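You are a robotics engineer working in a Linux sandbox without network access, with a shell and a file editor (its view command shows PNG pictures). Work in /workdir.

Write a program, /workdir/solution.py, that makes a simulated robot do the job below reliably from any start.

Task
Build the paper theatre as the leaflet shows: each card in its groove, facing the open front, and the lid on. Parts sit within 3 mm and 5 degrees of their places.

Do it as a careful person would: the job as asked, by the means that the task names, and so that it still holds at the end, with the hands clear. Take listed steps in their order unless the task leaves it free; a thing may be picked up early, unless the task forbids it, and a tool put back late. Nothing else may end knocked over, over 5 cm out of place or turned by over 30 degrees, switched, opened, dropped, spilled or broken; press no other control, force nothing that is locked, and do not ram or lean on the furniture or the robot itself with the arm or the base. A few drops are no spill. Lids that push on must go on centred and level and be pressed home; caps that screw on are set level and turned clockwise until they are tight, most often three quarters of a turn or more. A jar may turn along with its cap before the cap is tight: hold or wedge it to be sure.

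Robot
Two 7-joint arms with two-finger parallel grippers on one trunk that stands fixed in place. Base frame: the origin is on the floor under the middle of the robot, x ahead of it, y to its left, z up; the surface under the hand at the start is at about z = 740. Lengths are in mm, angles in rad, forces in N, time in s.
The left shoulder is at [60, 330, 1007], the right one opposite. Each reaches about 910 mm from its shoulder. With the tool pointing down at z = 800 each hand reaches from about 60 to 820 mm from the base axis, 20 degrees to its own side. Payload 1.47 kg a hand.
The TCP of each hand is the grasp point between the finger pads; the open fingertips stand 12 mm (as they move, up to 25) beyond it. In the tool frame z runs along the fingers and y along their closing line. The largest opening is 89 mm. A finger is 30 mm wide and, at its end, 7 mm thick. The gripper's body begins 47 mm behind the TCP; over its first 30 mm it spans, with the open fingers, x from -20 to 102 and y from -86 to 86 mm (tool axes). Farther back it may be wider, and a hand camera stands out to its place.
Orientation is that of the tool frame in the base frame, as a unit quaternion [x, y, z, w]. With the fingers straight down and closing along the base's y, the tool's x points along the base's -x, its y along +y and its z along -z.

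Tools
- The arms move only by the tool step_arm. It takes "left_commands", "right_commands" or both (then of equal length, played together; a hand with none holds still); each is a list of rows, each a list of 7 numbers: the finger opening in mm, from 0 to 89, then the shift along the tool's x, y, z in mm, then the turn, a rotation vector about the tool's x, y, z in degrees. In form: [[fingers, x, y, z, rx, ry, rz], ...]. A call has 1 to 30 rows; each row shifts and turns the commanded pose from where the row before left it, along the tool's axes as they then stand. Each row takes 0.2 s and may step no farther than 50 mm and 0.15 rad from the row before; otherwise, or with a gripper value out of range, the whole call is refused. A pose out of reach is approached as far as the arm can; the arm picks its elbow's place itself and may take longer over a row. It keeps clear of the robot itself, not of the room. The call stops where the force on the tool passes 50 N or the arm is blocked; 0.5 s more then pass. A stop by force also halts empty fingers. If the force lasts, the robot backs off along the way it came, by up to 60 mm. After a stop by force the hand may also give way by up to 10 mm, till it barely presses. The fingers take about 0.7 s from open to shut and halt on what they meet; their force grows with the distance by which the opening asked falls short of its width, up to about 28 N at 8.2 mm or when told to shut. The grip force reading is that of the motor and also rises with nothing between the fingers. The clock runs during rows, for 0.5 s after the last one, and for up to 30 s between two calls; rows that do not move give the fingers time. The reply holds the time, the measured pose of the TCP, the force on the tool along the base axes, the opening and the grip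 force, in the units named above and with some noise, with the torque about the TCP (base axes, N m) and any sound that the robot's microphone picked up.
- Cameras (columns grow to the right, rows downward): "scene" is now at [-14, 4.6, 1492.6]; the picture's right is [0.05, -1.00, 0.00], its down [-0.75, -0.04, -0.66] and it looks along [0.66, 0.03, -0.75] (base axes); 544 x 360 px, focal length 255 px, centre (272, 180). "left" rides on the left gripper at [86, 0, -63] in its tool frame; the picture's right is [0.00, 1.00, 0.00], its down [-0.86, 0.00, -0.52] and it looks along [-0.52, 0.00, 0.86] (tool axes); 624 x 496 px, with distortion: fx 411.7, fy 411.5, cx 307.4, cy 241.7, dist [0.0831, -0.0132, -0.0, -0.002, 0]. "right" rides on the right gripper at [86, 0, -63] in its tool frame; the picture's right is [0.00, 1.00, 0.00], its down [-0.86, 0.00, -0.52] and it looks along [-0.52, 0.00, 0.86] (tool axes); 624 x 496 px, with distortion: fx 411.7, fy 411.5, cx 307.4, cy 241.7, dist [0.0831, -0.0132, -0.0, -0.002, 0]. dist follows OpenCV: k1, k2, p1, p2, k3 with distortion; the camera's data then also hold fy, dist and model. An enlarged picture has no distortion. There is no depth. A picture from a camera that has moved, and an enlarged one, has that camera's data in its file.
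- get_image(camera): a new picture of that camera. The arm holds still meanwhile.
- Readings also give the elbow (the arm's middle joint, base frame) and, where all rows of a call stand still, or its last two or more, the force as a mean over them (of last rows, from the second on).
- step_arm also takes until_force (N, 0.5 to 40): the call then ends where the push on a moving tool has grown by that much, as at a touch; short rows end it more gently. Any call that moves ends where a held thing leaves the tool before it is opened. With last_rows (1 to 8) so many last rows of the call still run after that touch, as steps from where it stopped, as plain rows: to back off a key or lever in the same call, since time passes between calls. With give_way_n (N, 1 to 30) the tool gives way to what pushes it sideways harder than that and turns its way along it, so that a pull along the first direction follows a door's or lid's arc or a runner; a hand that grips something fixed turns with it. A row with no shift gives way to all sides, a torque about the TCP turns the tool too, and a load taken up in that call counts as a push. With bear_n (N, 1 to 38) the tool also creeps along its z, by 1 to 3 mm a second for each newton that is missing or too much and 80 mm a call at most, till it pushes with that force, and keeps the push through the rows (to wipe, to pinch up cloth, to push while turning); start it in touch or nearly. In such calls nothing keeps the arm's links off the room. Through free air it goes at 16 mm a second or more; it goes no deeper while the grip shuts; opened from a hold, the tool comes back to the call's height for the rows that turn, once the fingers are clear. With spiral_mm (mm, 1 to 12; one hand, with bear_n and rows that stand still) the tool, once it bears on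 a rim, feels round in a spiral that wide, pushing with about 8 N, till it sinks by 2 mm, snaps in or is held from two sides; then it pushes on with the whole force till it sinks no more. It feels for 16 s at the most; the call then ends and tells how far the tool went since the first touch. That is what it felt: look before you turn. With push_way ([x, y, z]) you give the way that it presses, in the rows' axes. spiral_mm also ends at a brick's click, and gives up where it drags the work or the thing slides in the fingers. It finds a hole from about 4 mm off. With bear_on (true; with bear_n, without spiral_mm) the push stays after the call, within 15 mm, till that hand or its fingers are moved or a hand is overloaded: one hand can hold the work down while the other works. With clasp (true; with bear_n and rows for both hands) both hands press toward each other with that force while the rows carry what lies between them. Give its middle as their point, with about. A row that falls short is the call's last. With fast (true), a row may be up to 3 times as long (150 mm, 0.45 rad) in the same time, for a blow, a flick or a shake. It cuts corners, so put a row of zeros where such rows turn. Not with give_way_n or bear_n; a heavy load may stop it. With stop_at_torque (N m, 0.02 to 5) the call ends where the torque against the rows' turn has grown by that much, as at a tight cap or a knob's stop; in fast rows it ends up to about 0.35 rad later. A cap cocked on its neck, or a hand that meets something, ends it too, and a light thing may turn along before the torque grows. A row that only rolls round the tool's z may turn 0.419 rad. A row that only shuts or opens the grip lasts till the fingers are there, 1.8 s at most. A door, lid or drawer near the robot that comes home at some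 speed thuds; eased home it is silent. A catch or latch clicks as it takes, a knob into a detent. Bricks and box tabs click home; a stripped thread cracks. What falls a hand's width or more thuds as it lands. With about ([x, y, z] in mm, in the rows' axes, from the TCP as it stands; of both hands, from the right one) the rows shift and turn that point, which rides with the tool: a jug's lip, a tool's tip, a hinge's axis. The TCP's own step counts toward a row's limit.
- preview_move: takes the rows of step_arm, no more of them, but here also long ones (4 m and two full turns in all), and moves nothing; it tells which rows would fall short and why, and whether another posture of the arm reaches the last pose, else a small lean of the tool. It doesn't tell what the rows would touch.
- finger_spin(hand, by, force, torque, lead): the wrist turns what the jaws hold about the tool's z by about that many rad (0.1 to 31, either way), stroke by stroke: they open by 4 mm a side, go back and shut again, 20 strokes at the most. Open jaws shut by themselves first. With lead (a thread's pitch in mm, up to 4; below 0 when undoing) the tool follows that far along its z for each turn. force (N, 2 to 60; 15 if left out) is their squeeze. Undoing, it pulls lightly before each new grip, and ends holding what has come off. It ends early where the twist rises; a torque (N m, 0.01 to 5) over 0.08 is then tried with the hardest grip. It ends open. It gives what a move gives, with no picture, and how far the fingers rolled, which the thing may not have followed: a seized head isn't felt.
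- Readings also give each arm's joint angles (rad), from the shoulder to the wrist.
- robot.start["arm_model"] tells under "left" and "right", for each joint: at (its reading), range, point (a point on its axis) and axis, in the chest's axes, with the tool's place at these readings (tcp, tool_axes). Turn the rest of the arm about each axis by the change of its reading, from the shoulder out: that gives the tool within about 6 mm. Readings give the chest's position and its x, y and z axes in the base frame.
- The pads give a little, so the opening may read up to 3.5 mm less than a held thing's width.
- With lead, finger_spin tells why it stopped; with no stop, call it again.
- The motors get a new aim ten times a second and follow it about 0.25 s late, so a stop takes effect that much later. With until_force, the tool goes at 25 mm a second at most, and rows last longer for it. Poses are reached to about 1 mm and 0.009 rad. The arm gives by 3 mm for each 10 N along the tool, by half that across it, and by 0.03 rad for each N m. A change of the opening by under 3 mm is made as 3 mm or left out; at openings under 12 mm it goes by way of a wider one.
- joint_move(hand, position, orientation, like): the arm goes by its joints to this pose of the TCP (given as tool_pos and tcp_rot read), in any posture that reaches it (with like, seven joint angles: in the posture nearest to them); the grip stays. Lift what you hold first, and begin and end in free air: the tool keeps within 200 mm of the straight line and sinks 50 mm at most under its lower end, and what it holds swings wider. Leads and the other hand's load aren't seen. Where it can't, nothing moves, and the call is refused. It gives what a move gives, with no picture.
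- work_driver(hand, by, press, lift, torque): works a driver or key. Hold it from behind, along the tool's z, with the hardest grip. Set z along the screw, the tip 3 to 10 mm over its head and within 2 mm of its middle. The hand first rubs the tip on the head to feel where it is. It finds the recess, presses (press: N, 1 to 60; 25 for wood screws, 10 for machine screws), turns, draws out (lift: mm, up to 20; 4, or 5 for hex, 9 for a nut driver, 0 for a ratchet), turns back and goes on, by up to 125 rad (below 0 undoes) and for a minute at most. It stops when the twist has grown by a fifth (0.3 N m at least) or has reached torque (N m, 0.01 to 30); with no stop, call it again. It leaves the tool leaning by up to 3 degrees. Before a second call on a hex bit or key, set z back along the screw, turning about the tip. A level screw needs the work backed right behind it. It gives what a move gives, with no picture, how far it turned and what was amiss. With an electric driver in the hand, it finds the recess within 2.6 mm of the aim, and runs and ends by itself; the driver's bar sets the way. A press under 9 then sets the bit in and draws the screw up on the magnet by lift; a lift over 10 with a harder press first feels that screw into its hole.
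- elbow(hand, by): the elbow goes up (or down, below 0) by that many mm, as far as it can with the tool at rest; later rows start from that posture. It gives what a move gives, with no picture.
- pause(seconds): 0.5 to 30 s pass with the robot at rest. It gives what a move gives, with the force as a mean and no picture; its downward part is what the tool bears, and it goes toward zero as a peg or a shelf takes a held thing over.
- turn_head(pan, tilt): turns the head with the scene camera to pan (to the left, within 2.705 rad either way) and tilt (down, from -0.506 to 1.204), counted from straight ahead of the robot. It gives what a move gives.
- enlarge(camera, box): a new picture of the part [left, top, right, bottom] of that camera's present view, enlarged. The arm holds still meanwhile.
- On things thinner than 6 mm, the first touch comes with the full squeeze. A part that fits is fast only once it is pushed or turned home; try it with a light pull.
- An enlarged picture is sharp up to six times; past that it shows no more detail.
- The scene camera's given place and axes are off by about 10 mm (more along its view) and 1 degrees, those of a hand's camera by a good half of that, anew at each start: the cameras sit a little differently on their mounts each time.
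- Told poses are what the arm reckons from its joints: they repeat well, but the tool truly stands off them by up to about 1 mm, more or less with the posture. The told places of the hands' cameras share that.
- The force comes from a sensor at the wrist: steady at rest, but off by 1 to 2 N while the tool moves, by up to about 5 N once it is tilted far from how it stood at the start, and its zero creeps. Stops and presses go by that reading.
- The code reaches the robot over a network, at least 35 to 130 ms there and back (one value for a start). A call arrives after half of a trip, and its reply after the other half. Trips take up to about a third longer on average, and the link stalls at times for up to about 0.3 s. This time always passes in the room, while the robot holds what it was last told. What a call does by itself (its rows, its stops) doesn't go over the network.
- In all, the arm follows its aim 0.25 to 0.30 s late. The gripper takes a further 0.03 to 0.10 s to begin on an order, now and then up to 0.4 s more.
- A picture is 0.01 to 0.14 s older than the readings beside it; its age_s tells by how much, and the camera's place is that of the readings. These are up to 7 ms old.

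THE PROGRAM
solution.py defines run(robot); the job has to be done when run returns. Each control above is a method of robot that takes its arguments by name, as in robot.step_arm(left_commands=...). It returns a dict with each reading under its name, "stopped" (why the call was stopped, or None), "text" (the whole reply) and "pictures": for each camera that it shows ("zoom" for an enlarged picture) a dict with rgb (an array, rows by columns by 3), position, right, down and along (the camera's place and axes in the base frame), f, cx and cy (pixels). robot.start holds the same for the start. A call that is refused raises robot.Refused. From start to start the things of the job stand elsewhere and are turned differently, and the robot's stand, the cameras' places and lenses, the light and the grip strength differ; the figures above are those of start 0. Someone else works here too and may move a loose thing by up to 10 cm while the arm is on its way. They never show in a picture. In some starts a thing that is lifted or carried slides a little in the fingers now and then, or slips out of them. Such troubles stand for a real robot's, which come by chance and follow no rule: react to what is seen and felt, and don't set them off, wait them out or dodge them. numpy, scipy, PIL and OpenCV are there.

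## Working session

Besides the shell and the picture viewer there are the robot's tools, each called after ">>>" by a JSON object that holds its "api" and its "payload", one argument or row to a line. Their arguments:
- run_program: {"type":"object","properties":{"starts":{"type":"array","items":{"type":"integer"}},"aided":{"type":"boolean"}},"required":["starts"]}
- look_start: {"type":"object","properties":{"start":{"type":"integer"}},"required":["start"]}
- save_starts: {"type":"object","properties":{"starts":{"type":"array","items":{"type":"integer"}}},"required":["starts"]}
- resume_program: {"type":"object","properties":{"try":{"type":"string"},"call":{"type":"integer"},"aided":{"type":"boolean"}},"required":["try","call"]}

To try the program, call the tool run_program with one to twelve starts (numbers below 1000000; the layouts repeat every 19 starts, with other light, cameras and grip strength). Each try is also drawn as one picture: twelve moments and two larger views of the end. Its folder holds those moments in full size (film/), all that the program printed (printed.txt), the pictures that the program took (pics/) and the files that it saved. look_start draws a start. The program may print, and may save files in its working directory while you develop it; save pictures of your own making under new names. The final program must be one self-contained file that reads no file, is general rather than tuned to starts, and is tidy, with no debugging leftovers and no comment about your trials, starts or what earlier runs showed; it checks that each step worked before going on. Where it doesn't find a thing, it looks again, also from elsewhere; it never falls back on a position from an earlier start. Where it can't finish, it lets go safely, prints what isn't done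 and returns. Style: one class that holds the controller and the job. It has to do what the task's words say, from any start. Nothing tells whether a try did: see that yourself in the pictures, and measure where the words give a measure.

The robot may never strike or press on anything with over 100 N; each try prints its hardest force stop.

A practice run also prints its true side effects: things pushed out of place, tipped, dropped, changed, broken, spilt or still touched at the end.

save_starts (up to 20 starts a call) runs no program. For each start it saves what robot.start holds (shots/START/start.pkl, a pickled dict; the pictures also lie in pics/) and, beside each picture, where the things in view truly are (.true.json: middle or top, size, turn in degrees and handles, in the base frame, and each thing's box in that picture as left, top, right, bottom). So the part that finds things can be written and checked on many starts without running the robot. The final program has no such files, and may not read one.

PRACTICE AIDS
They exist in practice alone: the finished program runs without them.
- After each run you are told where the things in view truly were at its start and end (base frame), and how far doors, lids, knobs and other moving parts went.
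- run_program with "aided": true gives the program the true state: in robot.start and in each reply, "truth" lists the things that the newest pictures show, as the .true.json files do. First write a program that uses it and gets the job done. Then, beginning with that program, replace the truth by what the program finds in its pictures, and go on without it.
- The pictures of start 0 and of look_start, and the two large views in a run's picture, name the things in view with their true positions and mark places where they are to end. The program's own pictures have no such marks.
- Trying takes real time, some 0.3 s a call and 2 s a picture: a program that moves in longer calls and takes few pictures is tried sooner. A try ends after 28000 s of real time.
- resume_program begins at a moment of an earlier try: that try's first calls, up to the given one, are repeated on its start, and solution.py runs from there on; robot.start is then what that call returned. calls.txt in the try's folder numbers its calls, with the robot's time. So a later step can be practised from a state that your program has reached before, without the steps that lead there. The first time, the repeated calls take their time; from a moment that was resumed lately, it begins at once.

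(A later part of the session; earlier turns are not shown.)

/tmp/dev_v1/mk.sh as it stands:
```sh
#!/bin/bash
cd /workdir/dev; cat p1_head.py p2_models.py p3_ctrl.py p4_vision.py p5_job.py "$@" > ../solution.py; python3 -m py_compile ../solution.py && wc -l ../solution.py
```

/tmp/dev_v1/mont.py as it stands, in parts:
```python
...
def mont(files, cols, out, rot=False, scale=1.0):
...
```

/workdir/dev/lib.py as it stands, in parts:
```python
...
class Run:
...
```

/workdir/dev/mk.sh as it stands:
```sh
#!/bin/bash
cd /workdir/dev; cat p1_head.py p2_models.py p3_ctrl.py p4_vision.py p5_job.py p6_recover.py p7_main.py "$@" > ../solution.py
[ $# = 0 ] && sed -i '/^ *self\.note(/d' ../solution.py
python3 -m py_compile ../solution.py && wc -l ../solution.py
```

>>> {"api": "run_program", "payload": {
  "starts": [362,364,368,369,370,373,374,375,376,377,378,379],
  "aided": true
}}

```text
start 362: the program ran to its end; ended at 2373 s after 1063 calls; force stops 0; side effects: none; picture: runs/090_start362/film.png
truly, at the start (base frame, mm): theatre case middle [598.0, 101.0, 791.0], turned -139.0 degrees; sky card middle [670.0, -292.0, 791.0], turned -90.0 degrees; mountain card middle [576.0, 284.0, 791.0], turned -84.0 degrees; pine card middle [642.0, 431.0, 791.0], turned -84.0 degrees; cottage card middle [575.0, -296.0, 791.0], turned -90.0 degrees; orchard card middle [488.0, 416.0, 791.0], turned -84.0 degrees; fence card middle [621.0, -157.0, 791.0], turned -90.0 degrees; arch card middle [734.0, 300.0, 791.0], turned -84.0 degrees; theatre lid middle [478.0, -165.0, 763.0], turned -90.0 degrees; paper theatre parts board middle [611.0, 358.0, 749.0], turned -84.0 degrees
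truly, at the end (base frame, mm): theatre case middle [432.0, -17.0, 791.0], turned -90.0 degrees; sky card middle [475.0, -17.0, 797.0], turned -90.0 degrees; mountain card middle [460.0, -17.0, 797.0], turned -90.0 degrees; pine card middle [445.0, -17.0, 797.0], turned -90.0 degrees; cottage card middle [430.0, -16.0, 797.0], turned -90.0 degrees; orchard card middle [414.0, -17.0, 797.0], turned -90.0 degrees; fence card middle [400.0, -17.0, 797.0], turned -90.0 degrees; arch card middle [385.0, -16.0, 797.0], turned -90.0 degrees; theatre lid middle [433.0, -16.0, 852.0], turned -90.0 degrees; paper theatre parts board middle [557.0, -226.0, 749.0], turned -89.0 degrees; paper theatre parts board middle [401.0, 200.0, 749.0], turned -89.0 degrees
Trying again, as the sky slipped out of the fingers.
Trying again, as the cottage slipped out of the fingers.
Trying again, as the arch slipped out of the fingers.
Trying again, as the lid was not found.
The theatre is built.

start 364: the program ran to its end; ended at 1072 s after 512 calls; force stops 0; side effects: none; picture: runs/090_start364/film.png
truly, at the start (base frame, mm): theatre case middle [615.0, 78.0, 791.0], turned -67.0 degrees; sky card middle [676.0, -262.0, 791.0], turned -92.0 degrees; mountain card middle [579.0, 294.0, 791.0], turned -88.0 degrees; pine card middle [654.0, 437.0, 791.0], turned -88.0 degrees; cottage card middle [581.0, -263.0, 791.0], turned -92.0 degrees; orchard card middle [499.0, 431.0, 791.0], turned -88.0 degrees; fence card middle [631.0, -125.0, 791.0], turned -92.0 degrees; arch card middle [737.0, 300.0, 791.0], turned -88.0 degrees; theatre lid middle [487.0, -129.0, 763.0], turned -92.0 degrees; paper theatre parts board middle [565.0, -188.0, 749.0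], turned -92.0 degrees; paper theatre parts board middle [618.0, 366.0, 749.0], turned -88.0 degrees
truly, at the end (base frame, mm): theatre case middle [450.0, 62.0, 791.0], turned -89.0 degrees; pine card middle [463.0, 62.0, 797.0], turned -89.0 degrees; cottage card middle [447.0, 62.0, 797.0], turned -89.0 degrees; orchard card middle [432.0, 62.0, 797.0], turned -89.0 degrees; fence card middle [418.0, 62.0, 797.0], turned -89.0 degrees; arch card middle [403.0, 61.0, 797.0], turned -89.0 degrees; theatre lid middle [451.0, 62.0, 852.0], turned -89.0 degrees; paper theatre parts board middle [618.0, 366.0, 749.0], turned -88.0 degrees; paper theatre parts board middle [564.0, -188.0, 749.0], turned -92.0 degrees
Trying again, as the sky slipped out of the fingers.
Trying again, as the orchard slipped out of the fingers.
Trying again, as the arch slipped out of the fingers.
The theatre is built.

start 368: the program ran to its end; ended at 746 s after 391 calls; force stops 0; side effects: none; picture: runs/090_start368/film.png
truly, at the start (base frame, mm): theatre case middle [649.0, 111.0, 791.0], turned -41.0 degrees; sky card middle [712.0, -306.0, 791.0], turned -101.0 degrees; mountain card middle [615.0, 307.0, 791.0], turned -91.0 degrees; pine card middle [698.0, 445.0, 791.0], turned -91.0 degrees; cottage card middle [618.0, -292.0, 791.0], turned -101.0 degrees; orchard card middle [543.0, 448.0, 791.0], turned -91.0 degrees; fence card middle [690.0, -164.0, 791.0], turned -101.0 degrees; arch card middle [773.0, 304.0, 791.0], turned -91.0 degrees; theatre lid middle [547.0, -146.0, 763.0], turned -101.0 degrees; paper theatre parts board middle [614.0, -215.0, 749.0], turned -101.0 degrees; paper theatre parts board middle [658.0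, 376.0, 749.0], turned -91.0 degrees
truly, at the end (base frame, mm): theatre case middle [452.0, 30.0, 791.0], turned -90.0 degrees; sky card middle [494.0, 31.0, 797.0], turned -90.0 degrees; mountain card middle [479.0, 31.0, 797.0], turned -90.0 degrees; pine card middle [464.0, 30.0, 797.0], turned -90.0 degrees; cottage card middle [449.0, 31.0, 797.0], turned -90.0 degrees; orchard card middle [434.0, 30.0, 797.0], turned -90.0 degrees; fence card middle [419.0, 30.0, 797.0], turned -90.0 degrees; arch card middle [404.0, 31.0, 797.0], turned -90.0 degrees; theatre lid middle [453.0, 31.0, 852.0], turned -90.0 degrees; paper theatre parts board middle [664.0, 374.0, 749.0], turned -92.0 degrees; paper theatre parts board middle [614.0, -215.0, 749.0], turned -101.0 degrees
Trying again, as the pine slipped out of the fingers.
Trying again, as the fence slipped out of the fingers.
Trying again, as the arch slipped out of the fingers.
The theatre is built.

start 369: the program ran to its end; ended at 1359 s after 642 calls; force stops 0; side effects: none; picture: runs/090_start369/film.png
truly, at the start (base frame, mm): theatre case middle [589.0, 114.0, 791.0], turned -29.0 degrees; sky card middle [700.0, -297.0, 791.0], turned -97.0 degrees; mountain card middle [560.0, 286.0, 791.0], turned -88.0 degrees; pine card middle [634.0, 429.0, 791.0], turned -88.0 degrees; cottage card middle [605.0, -289.0, 791.0], turned -97.0 degrees; orchard card middle [480.0, 423.0, 791.0], turned -88.0 degrees; fence card middle [668.0, -156.0, 791.0], turned -97.0 degrees; arch card middle [718.0, 292.0, 791.0], turned -88.0 degrees; theatre lid middle [524.0, -148.0, 763.0], turned -97.0 degrees; paper theatre parts board middle [599.0, 358.0, 749.0], turned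 -88.0 degrees; paper theatre parts board middle [596.0, -213.0, 749.0], turned -97.0 degrees
truly, at the end (base frame, mm): theatre case middle [452.0, 40.0, 791.0], turned -91.0 degrees; sky card middle [494.0, 39.0, 797.0], turned -91.0 degrees; mountain card middle [479.0, 39.0, 797.0], turned -91.0 degrees; pine card middle [463.0, 40.0, 797.0], turned -91.0 degrees; cottage card middle [449.0, 40.0, 797.0], turned -91.0 degrees; orchard card middle [434.0, 40.0, 797.0], turned -91.0 degrees; fence card middle [419.0, 40.0, 797.0], turned -91.0 degrees; arch card middle [404.0, 41.0, 797.0], turned -91.0 degrees; theatre lid middle [452.0, 40.0, 852.0], turned -91.0 degrees; paper theatre parts board middle [599.0, 358.0, 749.0], turned -87.0 degrees; paper theatre parts board middle [596.0, -213.0, 749.0], turned -97.0 degrees
Trying again, as the sky slipped out of the fingers.
Trying again, as the orchard slipped out of the fingers.
Trying again, as the arch slipped out of the fingers.
The theatre is built.

start 370: the program ran to its end; ended at 767 s after 395 calls; force stops 0; side effects: none; picture: runs/090_start370/film.png
truly, at the start (base frame, mm): theatre case middle [650.0, 60.0, 791.0], turned 3.0 degrees; sky card middle [702.0, -240.0, 791.0], turned -68.0 degrees; mountain card middle [561.0, 268.0, 791.0], turned -80.0 degrees; pine card middle [615.0, 419.0, 791.0], turned -80.0 degrees; cottage card middle [616.0, -280.0, 791.0], turned -68.0 degrees; orchard card middle [463.0, 392.0, 791.0], turned -80.0 degrees; fence card middle [606.0, -133.0, 791.0], turned -68.0 degrees; arch card middle [717.0, 295.0, 791.0], turned -80.0 degrees; theatre lid middle [468.0, -212.0, 763.0], turned -64.0 degrees; paper theatre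 parts board middle [571.0, -217.0, 749.0], turned -68.0 degrees; paper theatre parts board middle [589.0, 344.0, 749.0], turned -80.0 degrees
truly, at the end (base frame, mm): theatre case middle [451.0, 30.0, 791.0], turned -90.0 degrees; sky card middle [493.0, 30.0, 797.0], turned -90.0 degrees; mountain card middle [478.0, 30.0, 797.0], turned -90.0 degrees; pine card middle [463.0, 30.0, 797.0], turned -90.0 degrees; cottage card middle [448.0, 30.0, 797.0], turned -90.0 degrees; orchard card middle [433.0, 29.0, 797.0], turned -90.0 degrees; fence card middle [418.0, 29.0, 797.0], turned -90.0 degrees; arch card middle [403.0, 30.0, 797.0], turned -90.0 degrees; theatre lid middle [452.0, 31.0, 852.0], turned -90.0 degrees; paper theatre parts board middle [590.0, 344.0, 749.0], turned -80.0 degrees; paper theatre parts board middle [567.0, -216.0, 749.0], turned -68.0 degrees
Trying again, as the sky slipped out of the fingers.
Trying again, as the mountain slipped out of the fingers.
Trying again, as the fence slipped out of the fingers.
The theatre is built.

start 373: the program ran to its end; ended at 846 s after 405 calls; force stops 0; side effects: none; picture: runs/090_start373/film.png
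truly, at the start (base frame, mm): theatre case middle [606.0, 139.0, 791.0], turned -87.0 degrees; sky card middle [708.0, -189.0, 791.0], turned -89.0 degrees; mountain card middle [571.0, 417.0, 791.0], turned -93.0 degrees; pine card middle [658.0, 553.0, 791.0], turned -93.0 degrees; cottage card middle [613.0, -196.0, 791.0], turned -89.0 degrees; orchard card middle [503.0, 560.0, 791.0], turned -93.0 degrees; fence card middle [655.0, -55.0, 791.0], turned -89.0 degrees; arch card middle [729.0, 409.0, 791.0], turned -93.0 degrees; theatre lid middle [509.0, -51.0, 763.0], turned -104.0 degrees
truly, at the end (base frame, mm): theatre case middle [419.0, 110.0, 791.0], turned -90.0 degrees; sky card middle [462.0, 110.0, 797.0], turned -90.0 degrees; mountain card middle [446.0, 110.0, 797.0], turned -90.0 degrees; pine card middle [432.0, 110.0, 797.0], turned -90.0 degrees; cottage card middle [416.0, 110.0, 797.0], turned -90.0 degrees; orchard card middle [401.0, 110.0, 797.0], turned -90.0 degrees; fence card middle [386.0, 110.0, 797.0], turned -90.0 degrees; arch card middle [372.0, 110.0, 797.0], turned -90.0 degrees; theatre lid middle [420.0, 111.0, 852.0], turned -90.0 degrees; paper theatre parts board middle [616.0, 485.0, 749.0], turned -93.0 degrees
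Trying again, as the sky slipped out of the fingers.
Trying again, as the mountain slipped out of the fingers.
Trying again, as the fence slipped out of the fingers.
The theatre is built.

start 374: the program ran to its end; ended at 741 s after 364 calls; force stops 0; side effects: none; picture: runs/090_start374/film.png
truly, at the start (base frame, mm): theatre case middle [707.0, 52.0, 791.0], turned 20.0 degrees; sky card middle [753.0, -347.0, 791.0], turned -97.0 degrees; mountain card middle [618.0, 260.0, 791.0], turned -91.0 degrees; pine card middle [700.0, 399.0, 791.0], turned -91.0 degrees; cottage card middle [658.0, -340.0, 791.0], turned -97.0 degrees; orchard card middle [545.0, 401.0, 791.0], turned -91.0 degrees; fence card middle [720.0, -207.0, 791.0], turned -97.0 degrees; arch card middle [776.0, 257.0, 791.0], turned -91.0 degrees; theatre lid middle [577.0, -199.0, 763.0], turned -97.0 degrees; paper theatre parts board middle [660.0, 329.0, 749.0], turned -91.0 degrees
truly, at the end (base frame, mm): theatre case middle [448.0, 30.0, 791.0], turned -89.0 degrees; sky card middle [490.0, 31.0, 797.0], turned -89.0 degrees; mountain card middle [475.0, 31.0, 797.0], turned -89.0 degrees; pine card middle [460.0, 31.0, 797.0], turned -90.0 degrees; cottage card middle [445.0, 30.0, 797.0], turned -90.0 degrees; orchard card middle [430.0, 31.0, 797.0], turned -89.0 degrees; fence card middle [415.0, 29.0, 797.0], turned -90.0 degrees; arch card middle [400.0, 30.0, 797.0], turned -90.0 degrees; theatre lid middle [448.0, 30.0, 852.0], turned -89.0 degrees; paper theatre parts board middle [660.0, 330.0, 749.0], turned -91.0 degrees; paper theatre parts board middle [649.0, -264.0, 749.0], turned -97.0 degrees
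Trying again, as the cottage slipped out of the fingers.
Trying again, as the orchard slipped out of the fingers.
Trying again, as the fence slipped out of the fingers.
The theatre is built.

start 375: the program ran to its end; ended at 1751 s after 749 calls; force stops 0; side effects: none; picture: runs/090_start375/film.png
truly, at the start (base frame, mm): theatre case middle [706.0, 27.0, 791.0], turned -24.0 degrees; sky card middle [789.0, -358.0, 791.0], turned -84.0 degrees; mountain card middle [673.0, 213.0, 791.0], turned -91.0 degrees; pine card middle [755.0, 352.0, 791.0], turned -91.0 degrees; cottage card middle [695.0, -372.0, 791.0], turned -84.0 degrees; orchard card middle [600.0, 354.0, 791.0], turned -91.0 degrees; fence card middle [726.0, -228.0, 791.0], turned -84.0 degrees; arch card middle [831.0, 212.0, 791.0], turned -91.0 degrees; theatre lid middle [594.0, -263.0, 763.0], turned -176.0 degrees; paper theatre parts board middle [669.0, -300.0, 749.0], turned -84.0 degrees
truly, at the end (base frame, mm): theatre case middle [448.0, 29.0, 791.0], turned -90.0 degrees; sky card middle [491.0, 29.0, 797.0], turned -89.0 degrees; mountain card middle [475.0, 30.0, 797.0], turned -90.0 degrees; pine card middle [460.0, 30.0, 797.0], turned -90.0 degrees; cottage card middle [446.0, 30.0, 797.0], turned -89.0 degrees; orchard card middle [430.0, 30.0, 797.0], turned -90.0 degrees; fence card middle [415.0, 29.0, 797.0], turned -90.0 degrees; arch card middle [400.0, 30.0, 797.0], turned -89.0 degrees; theatre lid middle [449.0, 30.0, 852.0], turned -90.0 degrees; paper theatre parts board middle [669.0, -299.0, 749.0], turned -84.0 degrees; paper theatre parts board middle [711.0, 280.0, 749.0], turned -89.0 degrees
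Trying again, as the sky slipped out of the fingers.
Trying again, as the mountain slipped out of the fingers.
Trying again, as the pine slipped out of the fingers.
The theatre is built.

start 376: the program ran to its end; ended at 1942 s after 847 calls; force stops 0; side effects: none; picture: runs/090_start376/film.png
truly, at the start (base frame, mm): theatre case middle [666.0, 2.0, 791.0], turned 69.0 degrees; sky card middle [735.0, -326.0, 791.0], turned -78.0 degrees; mountain card middle [614.0, 227.0, 791.0], turned -85.0 degrees; pine card middle [681.0, 373.0, 791.0], turned -85.0 degrees; cottage card middle [643.0, -352.0, 791.0], turned -78.0 degrees; orchard card middle [527.0, 360.0, 791.0], turned -85.0 degrees; fence card middle [657.0, -205.0, 791.0], turned -78.0 degrees; arch card middle [771.0, 240.0, 791.0], turned -85.0 degrees; theatre lid middle [519.0, -246.0, 763.0], turned -78.0 degrees; paper theatre parts board middle [609.0, -282.0, 749.0], turned -78.0 degrees; paper theatre parts board middle [649.0, 300.0, 749.0], turned -85.0 degrees
truly, at the end (base frame, mm): theatre case middle [449.0, 29.0, 791.0], turned -90.0 degrees; sky card middle [491.0, 29.0, 797.0], turned -90.0 degrees; mountain card middle [476.0, 28.0, 797.0], turned -90.0 degrees; pine card middle [461.0, 29.0, 797.0], turned -90.0 degrees; cottage card middle [446.0, 29.0, 797.0], turned -90.0 degrees; orchard card middle [431.0, 29.0, 797.0], turned -90.0 degrees; fence card middle [416.0, 29.0, 797.0], turned -90.0 degrees; arch card middle [401.0, 29.0, 797.0], turned -90.0 degrees; theatre lid middle [450.0, 29.0, 852.0], turned -90.0 degrees; paper theatre parts board middle [649.0, 300.0, 749.0], turned -85.0 degrees; paper theatre parts board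 middle [608.0, -283.0, 749.0], turned -78.0 degrees
truly, parts that move: carton front wall turns from 90 (shut) to 0 (open) degrees: 0 at the start, 0 to 0 on the way, 0 at the end; carton right front ear turns from 90 (shut) to 0 (open) degrees: -0 at the start, -0 to -0 on the way, -0 at the end; carton left front ear turns from 90 (shut) to 0 (open) degrees: -0 at the start, -0 to -0 on the way, -0 at the end; carton right outer wall turns from 90 (shut) to 0 (open) degrees: -0 at the start, -0 to -0 on the way, -0 at the end
Trying again, as the mountain slipped out of the fingers.
Trying again, as the orchard slipped out of the fingers.
Trying again, as the fence slipped out of the fingers.
The theatre is built.

start 377: the program ran to its end; ended at 2409 s after 979 calls; force stops 0; side effects: none; picture: runs/090_start377/film.png
truly, at the start (base frame, mm): theatre case middle [649.0, 115.0, 791.0], turned 148.0 degrees; sky card middle [719.0, -261.0, 791.0], turned -92.0 degrees; mountain card middle [566.0, 311.0, 791.0], turned -91.0 degrees; pine card middle [648.0, 450.0, 791.0], turned -91.0 degrees; cottage card middle [624.0, -263.0, 791.0], turned -92.0 degrees; orchard card middle [493.0, 452.0, 791.0], turned -91.0 degrees; fence card middle [673.0, -124.0, 791.0], turned -92.0 degrees; arch card middle [724.0, 309.0, 791.0], turned -91.0 degrees; theatre lid middle [529.0, -130.0, 763.0], turned -92.0 degrees; paper theatre parts board middle [607.0, -187.0, 749.0], turned -92.0 degrees; paper theatre parts board middle [608.0, 380.0, 749.0], turned -91.0 degrees
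truly, at the end (base frame, mm): theatre case middle [349.0, -204.0, 791.0], turned -85.0 degrees; sky card middle [391.0, -200.0, 797.0], turned -85.0 degrees; mountain card middle [376.0, -202.0, 797.0], turned -85.0 degrees; pine card middle [361.0, -203.0, 797.0], turned -85.0 degrees; cottage card middle [346.0, -204.0, 797.0], turned -85.0 degrees; orchard card middle [331.0, -206.0, 797.0], turned -85.0 degrees; fence card middle [317.0, -206.0, 797.0], turned -85.0 degrees; arch card middle [367.0, 289.0, 741.0], turned -72.0 degrees; theatre lid middle [528.0, -130.0, 763.0], turned -92.0 degrees; paper theatre parts board middle [597.0, 341.0, 749.0], turned -87.0 degrees; paper theatre parts board middle [606.0, -187.0, 749.0], turned -92.0 degrees
Trying again, as the sky slipped out of the fingers.
Trying again, as the orchard slipped out of the fingers.
Trying again, as the arch slipped out of the fingers.
Given up, as time cap. Not in place: arch, lid.
LookupError: time cap

start 378: the program ran to its end; ended at 731 s after 360 calls; force stops 0; side effects: none; picture: runs/090_start378/film.png
truly, at the start (base frame, mm): theatre case middle [626.0, 99.0, 791.0], turned 125.0 degrees; sky card middle [708.0, -260.0, 791.0], turned -92.0 degrees; mountain card middle [564.0, 303.0, 791.0], turned -88.0 degrees; pine card middle [640.0, 445.0, 791.0], turned -88.0 degrees; cottage card middle [613.0, -262.0, 791.0], turned -92.0 degrees; orchard card middle [485.0, 441.0, 791.0], turned -88.0 degrees; fence card middle [662.0, -124.0, 791.0], turned -92.0 degrees; arch card middle [722.0, 307.0, 791.0], turned -88.0 degrees; theatre lid middle [518.0, -130.0, 763.0], turned -92.0 degrees; paper theatre parts board middle [597.0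, -187.0, 749.0], turned -92.0 degrees
truly, at the end (base frame, mm): theatre case middle [440.0, 50.0, 791.0], turned -90.0 degrees; sky card middle [482.0, 49.0, 797.0], turned -91.0 degrees; mountain card middle [467.0, 50.0, 797.0], turned -90.0 degrees; pine card middle [452.0, 50.0, 797.0], turned -90.0 degrees; cottage card middle [437.0, 49.0, 797.0], turned -90.0 degrees; orchard card middle [422.0, 50.0, 797.0], turned -90.0 degrees; fence card middle [407.0, 50.0, 797.0], turned -90.0 degrees; arch card middle [392.0, 50.0, 797.0], turned -90.0 degrees; theatre lid middle [440.0, 50.0, 852.0], turned -90.0 degrees; paper theatre parts board middle [603.0, 374.0, 749.0], turned -88.0 degrees; paper theatre parts board middle [597.0, -187.0, 749.0], turned -92.0 degrees
Trying again, as the cottage slipped out of the fingers.
Trying again, as the fence slipped out of the fingers.
Trying again, as the arch slipped out of the fingers.
The theatre is built.

start 379: the program ran to its end; ended at 1817 s after 797 calls; force stops 0; side effects: none; picture: runs/090_start379/film.png
truly, at the start (base frame, mm): theatre case middle [621.0, 55.0, 791.0], turned 66.0 degrees; sky card middle [686.0, -332.0, 791.0], turned -104.0 degrees; mountain card middle [577.0, 270.0, 791.0], turned -90.0 degrees; pine card middle [657.0, 410.0, 791.0], turned -90.0 degrees; cottage card middle [593.0, -314.0, 791.0], turned -104.0 degrees; orchard card middle [502.0, 410.0, 791.0], turned -90.0 degrees; fence card middle [671.0, -189.0, 791.0], turned -104.0 degrees; arch card middle [735.0, 270.0, 791.0], turned -90.0 degrees; theatre lid middle [529.0, -164.0, 763.0], turned -104.0 degrees; paper theatre parts board middle [593.0, -237.0, 749.0],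 turned -104.0 degrees
truly, at the end (base frame, mm): theatre case middle [447.0, 29.0, 791.0], turned -90.0 degrees; cottage card middle [443.0, 29.0, 797.0], turned -90.0 degrees; orchard card middle [429.0, 29.0, 797.0], turned -90.0 degrees; fence card middle [414.0, 29.0, 797.0], turned -90.0 degrees; arch card middle [399.0, 29.0, 797.0], turned -90.0 degrees; theatre lid middle [447.0, 29.0, 852.0], turned -90.0 degrees; paper theatre parts board middle [618.0, 340.0, 749.0], turned -90.0 degrees; paper theatre parts board middle [597.0, -237.0, 749.0], turned -105.0 degrees
Trying again, as the pine slipped out of the fingers.
Trying again, as the fence slipped out of the fingers.
Trying again, as the arch slipped out of the fingers.
The theatre is built.
```

```bash
cd /workdir/dev; ./sm.sh 090
```

```text
090_start362:
  #60 sky 12/13: (559,28,1) planinf plan6 MOVE plan6 D D D D D D D D D D ld14s+ H H MOVE seated.
  #417 cottage 6/12: (500,-160,19) plan1 D plan1 D plan1 D D plan1 D plan1 D plan1 D plan1 D plan1 D plan1 d? D plan1 D plan1 D plan1 D plan1 D rd10s- (374,-221,17) rd14s- (361,-233,17) rd14s- (363,-235,16) plan1 D plan1 D plan1 D rd10s+ H seated.
  #920 arch 13/15: (464,157,14) ld14s- (464,157,14) ld14s+ H seated. lid?1.00,0.98 on:1.00
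090_start364:
  #61 sky 4/13: (634,-197,50) rd20.0p+ seated.
  #181 orchard 5/13: (434,331,4) plan4 D D D D d? D D D ld14s+ seated.
  #412 arch 3/14: (709,262,14) plan1 D ld10s+ H seated. on:1.00
090_start368:
  #96 pine 3/15: (652,444,13) plan1 D plan1 D ld10s+ H seated.
  #253 fence 7/12: (533,-31,60) rd20.0p+ seated.
  #307 arch 13/15: (445,39,118) ld20.0p+ H seated. on:1.00
090_start369:
  #58 sky 11/13: (512,21,42) planinf MOVE plan6 D D D D D D D D D plan3 D D ld14s+ MOVE seated.
  #492 orchard 12/13: (434,49,116) ld20.0p+ seated.
  #565 arch 11/14: (438,98,104) ld14s+ H seated. on:1.00
090_start370:
  #59 sky 2/12: (656,-258,19) plan3 D D rd14s+ H seated.
  #176 mountain 2/10: stand?0.96 seated.
  #265 fence 3/9: (520,-109,14) plan7 MOVE rd10s+ MOVE seated. on:1.00
090_start373:
  #60 sky 2/13: (660,-192,19) plan2 D rd10s- (703,-209,19) D rd10s+ H H seated.
  #202 mountain 9/12: (480,201,45) ld20.0p+ seated.
  #311 fence 7/11: (494,131,57) ld8p+ H seated. on:1.00
090_start374:
  #115 cottage 12/14: (475,18,117) rd20.0p+ H seated.
  #187 orchard 3/13: (499,401,10) ld10s+ H H seated.
  #269 fence 9/13: (514,-50,48) rd20.0p+ seated. on:1.00
090_start375:
  #58 sky 10/15: (570,-118,4) plan3 D D plan1 D plan1 D rd14s+ H seated.
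  #215 mountain 6/10: (552,109,4) plan6 plan3 MOVE plan3 D D D D rd14s+ H MOVE seated.
  #410 pine 8/14: (566,190,7) plan2 D plan5 plan3 MOVE plan3 D D D D ld10s+ H H MOVE seated. on:1.00
090_start376:
  #77 mountain 8/10: (556,75,0) planinf plan3 MOVE plan3 D D D ld14s+ H MOVE seated.
  #299 orchard 6/12: (428,189,1) plan4 D D D D D D D D D D D plan6 plan6 planinf D D D D D D D D D ld14s+ H seated.
  #753 fence 3/12: (606,-212,19) rd10s+ H seated. on:1.00
090_start377:
  #61 sky 4/13: (674,-214,56) rd20.0p+ seated.
  #169 orchard 5/14: (428,362,4) plan4 D D D D D D D ld14s+ seated.
  #385 arch 3/14: (662,306,7) plan4 D D D plan3 D plan5 plan1 MOVE plan1 D plan1 D plan2 D plan3 D plan3 D D plan1 d? D D plan1 D plan2 D plan1 D plan1 D plan1 D plan1 D plan1 D plan1 D plan1 d? plan1 D plan1 D plan1 D plan1 D D plan5 D D LookupError: time cap
090_start378:
  #115 cottage 12/12: (433,49,118) ld20.0p+ seated.
  #189 fence 3/11: (598,-113,15) plan2 D ld14s+ H seated.
  #284 arch 13/14: (399,52,117) ld20.0p+ seated. on:1.00
090_start379:
  #118 pine 11/14: (507,96,45) ld20.0p+ seated.
  #218 fence 5/12: (566,-15,1) plan9 plan6 MOVE plan6 D D D D D D D D D plan2 D D ld14s+ H MOVE seated.
  #544 arch 9/14: (534,127,1) plan4 D planinf plan5 MOVE plan5 D D D D D D ld14s+ H MOVE seated. on:1.00
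```

View /workdir/runs/090_start362/film.png

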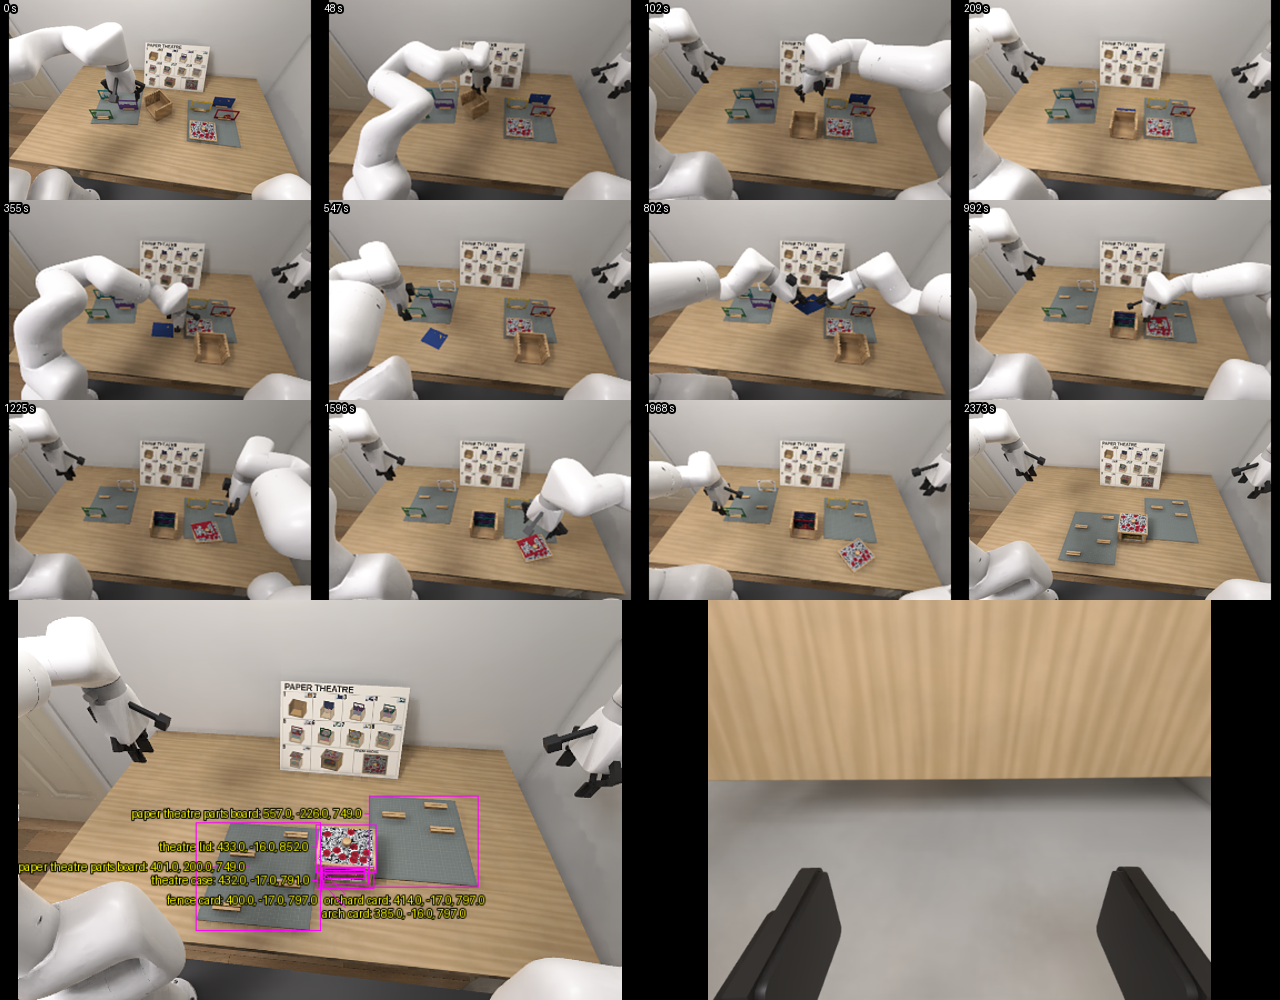

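```bash
cd /workdir/dev; ls ../runs/090_start362 ../runs/090_start362/film; awk '$1+0>1960' ../runs/090_start362/log.txt | cut -c1-230 | head -90; cat t44.py
```

```text
../runs/090_start362:
calls.txt
film
film.png
log.txt
pics
printed.txt
solution.py
views.pkl

../runs/090_start362/film:
00_0s.png
01_48s.png
02_102s.png
03_209s.png
04_355s.png
05_547s.png
06_802s.png
07_992s.png
08_1225s.png
09_1596s.png
10_1968s.png
11_2373s.png
1962.1 #873 locate view334:scene case -> [0.88 <451.05 29.81 739.90 -0.10 -0.14 -90.05>]
1962.1 #873 seated cottage [0.92 0.88] <-0.02 -3.07 57.67 -0.05 0.19 0.02>
1962.1 #873 card_is_seated cottage -> True
1962.1 #873 locate view19:scene standing orchard -> [0.96 <487.54 415.29 789.50 1.17 -1.38 -84.29>]
1962.1 #873 locate view20:scene standing orchard -> [0.00 <640.00 80.00 791.00 0.00 0.00 -90.00>]
1962.1 #873 locate view21:scene standing orchard -> [0.00 <640.00 -260.00 791.00 0.00 0.00 -90.00>]
1965.5 #875 locate view335:left standing orchard -> [0.98 <496.48 439.11 790.81 2.04 -2.20 -88.22>]
1967.8 #877 locate view336:left standing orchard -> [0.96 <496.11 439.04 790.92 2.02 -2.15 -88.24>]
1973.6 #880 grip left 0.00 -> 1.30
1979.6 #884 locate view337:scene orchard -> [0.98 <433.04 29.16 919.62 2.91 2.89 -89.81>]
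1979.6 #884 locate view337:scene case -> [0.83 <450.92 30.01 739.85 -0.08 -0.03 -90.03>]
1979.6 #884 sight orchard [0.91 0.90] <1.04 -17.34 178.89 0.13 3.66 -0.06> <-0.61 -0.61 50.17 179.96 0.26 0.06> <451.45 29.97 739.96 -0.06 -0.03 -90.03>
1981.8 #887 locate view339:scene orchard -> [1.00 <433.19 28.22 898.21 2.82 2.85 -89.91>]
1981.8 #887 locate view339:scene case -> [0.82 <450.89 29.94 739.88 -0.09 -0.04 -90.06>]
1981.8 #887 sight orchard [0.90 0.90] <1.95 -17.56 157.97 0.13 3.62 -0.04> <-0.65 -0.49 50.15 179.95 0.26 0.06> <451.22 30.26 739.90 -0.03 0.01 -90.04>
1993.6 #891 grip left 20.00 -> 20.10
1997.8 #893 locate view341:scene case -> [0.91 <450.96 29.71 739.89 -0.11 -0.13 -89.98>]
1997.8 #893 seated orchard [0.95 0.88] <-0.02 -18.05 57.03 -0.01 0.13 0.02>
1997.8 #893 card_is_seated orchard -> True
1997.8 #893 locate view19:scene standing fence -> [0.09 <441.47 341.94 789.87 0.01 -0.00 -84.23>]
1997.8 #893 locate view20:scene standing fence -> [1.00 <622.45 -158.26 789.38 1.85 -2.22 -90.42>]
1997.8 #893 locate view21:scene standing fence -> [1.00 <622.60 -158.35 789.14 1.89 -2.31 -90.57>]
2002.6 #895 locate view342:right standing fence -> [0.93 <620.63 -156.79 791.36 1.47 -1.41 -90.28>]
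2008.8 #898 grip right 0.00 -> 1.70
2013.8 #902 locate view343:scene fence -> [1.00 <417.54 27.29 918.52 2.91 3.10 -90.00>]
2013.8 #902 locate view343:scene case -> [0.89 <450.82 29.77 739.85 -0.10 -0.07 -90.02>]
2013.8 #902 sight fence [0.94 0.96] <2.85 -32.76 177.82 -0.05 4.00 -0.03> <-1.53 0.14 51.13 0.05 179.55 0.19> <450.60 29.82 739.84 -0.11 -0.01 -89.93>
2016.0 #905 locate view345:scene fence -> [0.98 <417.03 28.67 897.98 2.92 3.04 -89.94>]
2016.0 #905 locate view345:scene case -> [0.87 <450.93 29.74 739.93 -0.09 -0.12 -90.04>]
2016.0 #905 sight fence [0.93 0.93] <1.46 -33.33 157.29 -0.04 3.94 0.01> <-1.63 0.34 51.34 0.09 179.47 0.17> <450.51 29.95 739.87 -0.12 -0.02 -89.94>
2027.9 #909 grip right 20.00 -> 20.10
2032.3 #911 locate view347:scene case -> [0.90 <450.93 29.72 739.88 -0.08 -0.18 -90.09>]
2032.3 #911 seated fence [0.94 0.88] <-0.01 -33.06 57.46 -0.06 -0.01 0.02>
2032.3 #911 card_is_seated fence -> True
2032.3 #911 locate view19:scene standing arch -> [0.89 <734.37 299.33 791.97 -0.12 0.56 -83.88>]
2032.3 #911 locate view20:scene standing arch -> [1.00 <738.74 300.98 789.99 2.92 -1.04 -82.76>]
2032.3 #911 locate view21:scene standing arch -> [0.66 <434.36 -161.41 779.11 0.75 -1.00 -94.70>]
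2036.6 #913 locate view348:left standing arch -> [0.96 <734.68 307.03 791.26 -3.29 3.08 -88.16>]
2042.8 #916 grip left 0.00 -> 1.70
2052.1 #920 INJECT arch 13/15 [402.80 25.70 968.40]
2057.0 #923 locate view349:scene case -> [0.20 <433.09 11.59 740.03 -0.01 0.00 -89.85>]
2057.0 #923 seated arch [0.54 0.09] <-0.09 -47.98 59.69 0.02 0.74 0.06>
2057.0 #923 card_is_seated arch -> False
2057.0 #924 locate view350:scene case -> [0.94 <433.17 -19.34 739.96 -0.12 -0.14 -90.03>]
2057.0 #925 locate view351:scene lid -> [1.00 <330.22 -243.87 758.12 0.02 -0.13 -56.14>]
2057.0 #926 locate view352:scene big set -> [0.01 <610.99 261.00 740.00 -0.00 -0.00 -88.92>]
2057.0 #927 locate view353:scene small set -> [0.86 <559.60 -228.18 739.89 -0.47 0.21 -89.45>]
2057.0 #928 locate view354:scene standing arch -> [0.00 <722.93 286.08 790.99 -0.01 0.02 -80.79>]
2057.0 #928 in stand 0.00 [24.95 7.60]
2057.0 #929 locate view355:scene case -> [0.95 <433.22 -19.17 739.98 -0.06 -0.09 -90.00>]
2057.0 #930 locate view356:scene lid -> [1.00 <330.25 -243.94 758.12 0.01 -0.14 -56.17>]
2057.0 #931 locate view357:scene big set -> [0.01 <610.99 261.02 740.00 -0.00 -0.00 -88.91>]
2057.0 #932 locate view358:scene small set -> [0.86 <559.58 -228.34 739.87 -0.46 0.19 -89.50>]
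2072.8 #938 search_views -> [0.99 <464.07 156.86 754.60 14.58 -126.99 -125.75>]
2087.8 #946 search_views -> [0.98 <464.07 156.98 754.38 14.68 -127.02 -125.83>]
2087.8 #946 refined [0.95 0.68 0.04 0.67] [<-0.40 0.29 0.32 -0.02 0.05 0.04> <-2.33 -3.50 0.01 -0.01 -0.06 -1.62> <2.46 -4.39 -0.00 0.00 0.00 -3.13> <3.94 -2.21 -0.02 -0.05 0.04 0.03>]
2087.8 #946 find_fallen arch -> <464.07 156.98 754.38 14.68 -127.02 -125.83>
2087.8 #946   true [464.00 158.00 754.00] 7.00 89 found [464.07 156.98 754.38] -172.88 6.23
2087.8 #947 grasp left o18 d14 b120.0 <-63.67 13.41 -0.00 28.97 86.58 -28.97>
2105.9 #952 short 10.50
2107.7 #953 pick_up -> False
2111.6 #955 locate view367:scene case -> [0.94 <433.16 -19.21 740.01 -0.03 -0.10 -89.98>]
2111.6 #956 locate view368:scene lid -> [1.00 <330.32 -243.85 758.12 0.03 -0.13 -56.13>]
2111.6 #957 locate view369:scene big set -> [0.01 <610.88 261.50 740.00 -0.00 -0.00 -88.64>]
2111.6 #958 locate view370:scene small set -> [0.84 <559.51 -228.28 739.87 -0.46 0.23 -89.45>]
2125.4 #964 search_views -> [0.96 <463.92 156.90 754.29 89.46 0.61 10.48>]
2125.4 #964 refined [0.95 0.85 0.05 1.00] [<0.25 0.25 0.48 0.01 -0.03 0.04> <-1.03 0.37 -0.00 0.00 0.00 -0.34> <5.91 -11.59 -0.00 0.00 0.00 -0.45> <2.46 0.91 0.00 0.00 -0.00 0.18>]
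2125.4 #964 find_fallen arch -> <463.92 156.90 754.29 89.46 0.61 10.48>
2125.4 #964   true [464.00 158.00 754.00] 7.00 89 found [463.92 156.90 754.29] 7.11 6.29
2125.4 #965 grasp left o18 d14 b120.0 <63.67 13.41 -18.00 28.97 -86.58 28.97>
2141.3 #971 short 1.61
2142.9 #973 raised [[arch card [461.00 157.00 754.00] 90]]
2144.9 #974 grip left 0.00 -> 6.30
2155.0 #977 lifted 1.70
2158.0 #978 pick_up -> True
2160.8 #980 locate view376:scene arch -> [1.00 <429.82 -22.38 984.58 -100.81 100.96 41.27>]
2166.7 #982 locate view377:scene arch -> [0.96 <430.20 4.25 955.19 34.53 34.98 -85.12>]
2166.7 #982 faces arch [[0.00 [180 0 0]] [0.00 [0 0 180]] [-1.00 [0 0 0]] [0.99 [0 180 0]]]
2166.7 #982 read_faces -> <19.82 0.12 70.13 0.47 89.60 -0.18>
2166.7 #982 hand over 0 [90.40 0.44 89.60 179.56]
2172.7 #984 locate view378:scene arch -> [0.98 <429.17 -3.06 984.06 34.71 -34.87 84.54>]
2188.3 #988 grip right 0.00 -> 1.70
2188.3 #988 both [-0.10 -0.80 -1.20] [-0.70 0.10 0.40]
2189.9 #989 grip left 30.00 -> 30.00
2194.6 #991 hand_over -> <0.00 0.00 50.00 -0.00 -180.00 -0.00>
2201.3 #994 locate view379:scene arch -> [0.89 <386.56 -20.89 918.68 3.09 2.93 -90.00>]
2201.3 #994 locate view379:scene case -> [0.93 <433.08 -19.35 740.06 -0.09 -0.14 -90.02>]
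2201.3 #994 sight arch [0.96 0.88] <2.06 -46.07 177.89 0.20 4.03 -0.04> <-1.24 0.27 51.30 0.02 179.62 0.23> <432.76 -19.34 739.88 -0.17 -0.01 -89.94>
2203.4 #997 locate view381:scene arch -> [0.93 <385.23 -19.91 898.46 3.08 2.91 -89.96>]
2203.4 #997 locate view381:scene case -> [0.91 <433.07 -19.35 740.08 -0.08 -0.14 -90.03>]
from lib import *
import sys
r=Run(sys.argv[1]); t0,t1=map(float,sys.argv[2:4])
ids=[i for i,l in enumerate(r.log) if t0<=l['st']['t']<=t1]; print([(i,r.log[i]['hand'],r.log[i]['st']['t']) for i in ids])
mont([cv2.imdecode(r.log[i]['pic']['rgb'],1)[:,:,::-1].copy() for i in ids],int(sys.argv[4]),'m.png',scale=float(sys.argv[5]))
```

```bash
cd /workdir/dev; grep -n -E "^ *(91[2-9]|92[0-3])\b" ../runs/090_start362/calls.txt | cut -c1-400; python3 t44.py 090_start362 2030 2075 3 0.8; cat debug.py dbg2.py | head -120
```

```text
912:912 2036.6 s step_arm
913:913 2036.7 s get_image
914:914 2038.3 s step_arm
915:915 2040.9 s step_arm
916:916 2042.8 s step_arm
917:917 2045.0 s step_arm
918:918 2048.8 s step_arm
919:919 2050.4 s pause
920:920 2052.1 s step_arm
921:921 2053.1 s pause
922:922 2057.0 s step_arm
923:923 2057.0 s enlarge
[(347, 'scene', 2032.3), (348, 'left', 2036.6), (349, 'scene', 2057.0), (350, 'scene', 2057.0), (351, 'scene', 2057.0), (352, 'scene', 2057.0), (353, 'scene', 2057.0), (354, 'scene', 2057.0), (355, 'scene', 2057.0), (356, 'scene', 2057.0), (357, 'scene', 2057.0), (358, 'scene', 2057.0), (359, 'left', 2064.5), (360, 'left', 2068.7), (361, 'left', 2072.8)]


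import pickle, traceback, time
_log = open('log.txt', 'w'); _views = []
def _fmt(a):
    if isinstance(a, np.ndarray) and a.shape == (4, 4): return '<' + ' '.join(f'{v:.2f}' for v in np.r_[a[:3, 3], turn_of(a)]) + '>'
    if isinstance(a, (float, np.floating)): return f'{a:.2f}'
    if isinstance(a, (list, tuple, np.ndarray)): return '[' + ' '.join(_fmt(v) for v in a) + ']'
    if isinstance(a, dict): return f"view{a['id']}:{a['camera']}" if 'told' in a else '{' + ' '.join(f'{k}:{_fmt(v)}' for k, v in a.items()) + '}'
    return str(a)
def _note(self, *a):
    _log.write(f"{self.state['t']:.1f} #{self.robot.count} " + ' '.join(_fmt(v) for v in a) + '\n'); _log.flush()
Theatre.note = _note
_view = Theatre.view
def _v(self, camera, picture):
    v = _view(self, camera, picture); v['id'] = len(_views)
    _views.append(dict(hand=camera, pic={**picture, 'rgb': cv2.imencode('.png', picture['rgb'])[1]}, mount=dict(self.mount), place=dict(self.place),
                       st={k: x for k, x in self.state.items() if k not in ('pictures', 'truth', 'arm_model', 'text')}))
    return v
Theatre.view = _v
def _wrap(name, args):
    f = getattr(Theatre, name)
    def g(self, *a, **k):
        try: r = f(self, *a, **k)
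        except RuntimeError as e:
            if not getattr(e, 'seen', 0): self.note('RAISED', name, e); e.seen = 1
            raise
        self.note(name, *a[:args], '->', r); return r
    setattr(Theatre, name, g)
for _n, _k in dict(locate=2, grip=2, search_views=0, find_fallen=1, read_faces=0, hand_over=0, measure_table=0, plan_route=0, next_stroke=0, card_is_seated=1, move_case=1, **globals().get('TRACE', {})).items():
    if hasattr(Theatre, _n): _wrap(_n, _k)
class _Robot:
    def __init__(self, robot): self._r = robot; self.count = 0; self.start = robot.start; self.Refused = robot.Refused
    def __getattr__(self, name):
        f = getattr(self._r, name)
        def g(**k):
            r = f(**k); self.count += 1
            if r.get('stopped'): _log.write(f"   STOP #{self.count} {name}: {r['stopped'][:75]} F {r.get('left_wrist_force')} {r.get('right_wrist_force')} T {r.get('left_torque')} {r.get('right_torque')} gap {r.get('left_finger_gap')} {r.get('right_finger_gap')}\n")
            for key in r:
                if 'sound' in key and r[key]: _log.write(f"   SOUND #{self.count} {r[key]}\n")
            return r
        return g
_run = run
def run(robot):
    t0 = time.time()
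    try: _run(_Robot(robot))
    except Exception:
        _log.write(traceback.format_exc()); print(traceback.format_exc().splitlines()[-1])
    _log.write(f'real {time.time()-t0:.0f}\n'); _log.flush()
    pickle.dump(_views, open('views.pkl', 'wb'))

_n0 = Theatre.note
def _n1(self, *a):
    if a[0] == 'grasp' and a[1]:
        h, x = a[1]; a = ('grasp', h, f'o{x.opening} d{x.depth} b{x.scoop}', x.pose)
    if a[0] == 'raised':
        self.look(a[1]); a = ('raised', [(th['name'], th['centre'], th['tilt']) for th in self.state.get('truth') or [] if 'card' in th['name'] and th['tilt'] > 3])
    _n0(self, *a)
Theatre.note = _n1

_pu = Theatre.pick_up
def _pu2(self, name, card, hand, hold):
    _pu(self, name, card, hand, hold); self.note('pick_up', '->', self.holds(hand))
Theatre.pick_up = _pu2
_play = Theatre.play
def _play2(self, *a, **k):
    if self.state['t'] > globals().get('CAP', 1e9): raise LookupError('time cap')
    return _play(self, *a, **k)
Theatre.play = _play2
```

```bash
cd /workdir/dev; grep -n -B3 -A6 "INJECT arch" ../runs/090_start362/log.txt | cut -c1-260; python3 - <<'E'
from lib import *
r=Run('090_start362')
mont([cv2.imdecode(r.log[i]['pic']['rgb'],1)[:,:,::-1].copy() for i in (348,350,352,359)],2,'m.png',scale=1.0)
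E
```

```text
669-2032.3 #911 locate view21:scene standing arch -> [0.66 <434.36 -161.41 779.11 0.75 -1.00 -94.70>]
670-2036.6 #913 locate view348:left standing arch -> [0.96 <734.68 307.03 791.26 -3.29 3.08 -88.16>]
671-2042.8 #916 grip left 0.00 -> 1.70
672:2052.1 #920 INJECT arch 13/15 [402.80 25.70 968.40]
673-2057.0 #923 locate view349:scene case -> [0.20 <433.09 11.59 740.03 -0.01 0.00 -89.85>]
674-2057.0 #923 seated arch [0.54 0.09] <-0.09 -47.98 59.69 0.02 0.74 0.06>
675-2057.0 #923 card_is_seated arch -> False
676-2057.0 #924 locate view350:scene case -> [0.94 <433.17 -19.34 739.96 -0.12 -0.14 -90.03>]
677-2057.0 #925 locate view351:scene lid -> [1.00 <330.22 -243.87 758.12 0.02 -0.13 -56.14>]
678-2057.0 #926 locate view352:scene big set -> [0.01 <610.99 261.00 740.00 -0.00 -0.00 -88.92>]
```

View /workdir/dev/m.png

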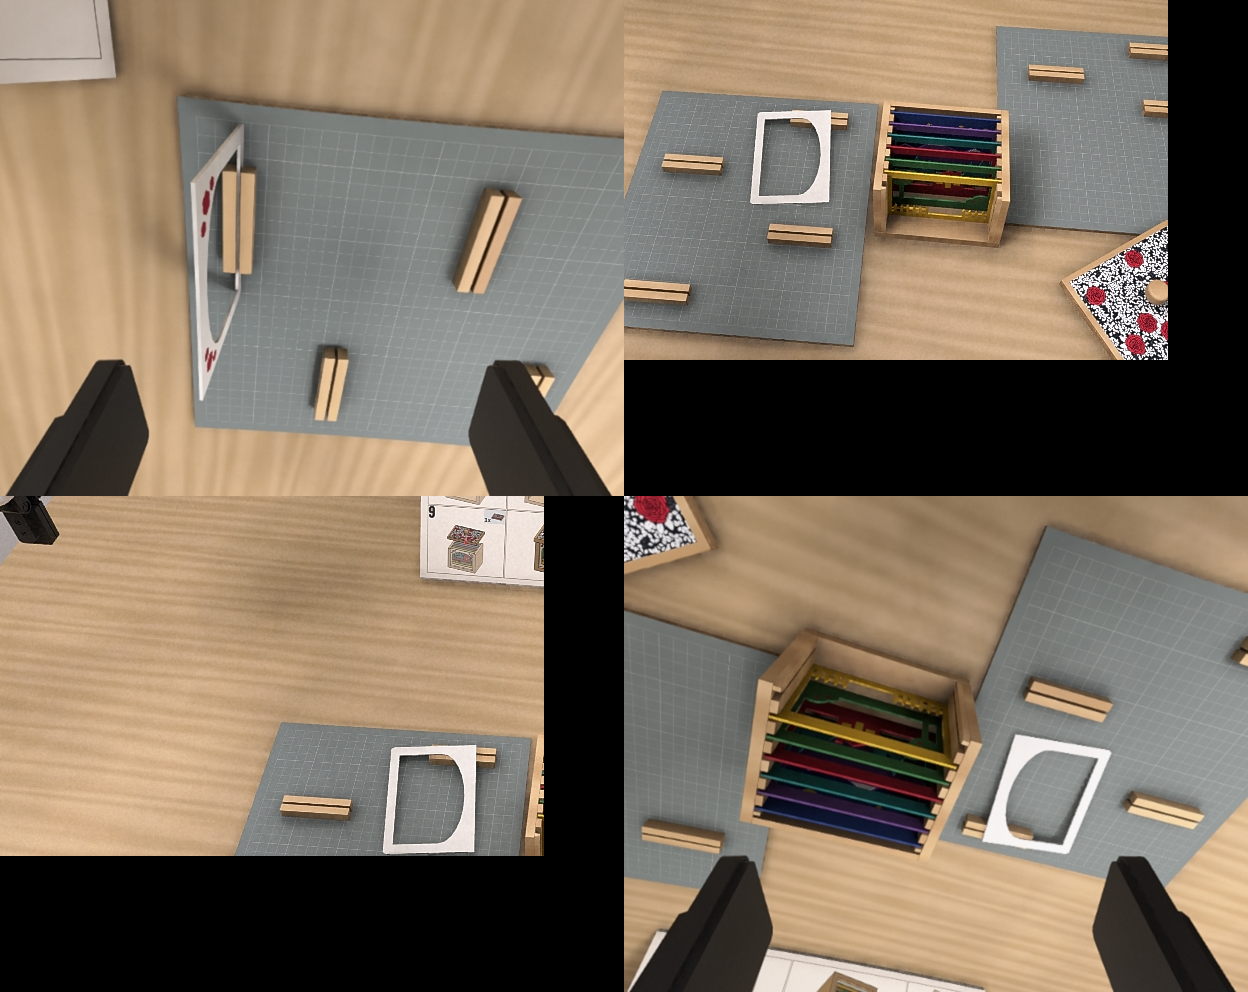

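```bash
cd /workdir/dev; ./mk.sh; cp ../solution.py final_091.py
```

```text
1758 ../solution.py
```

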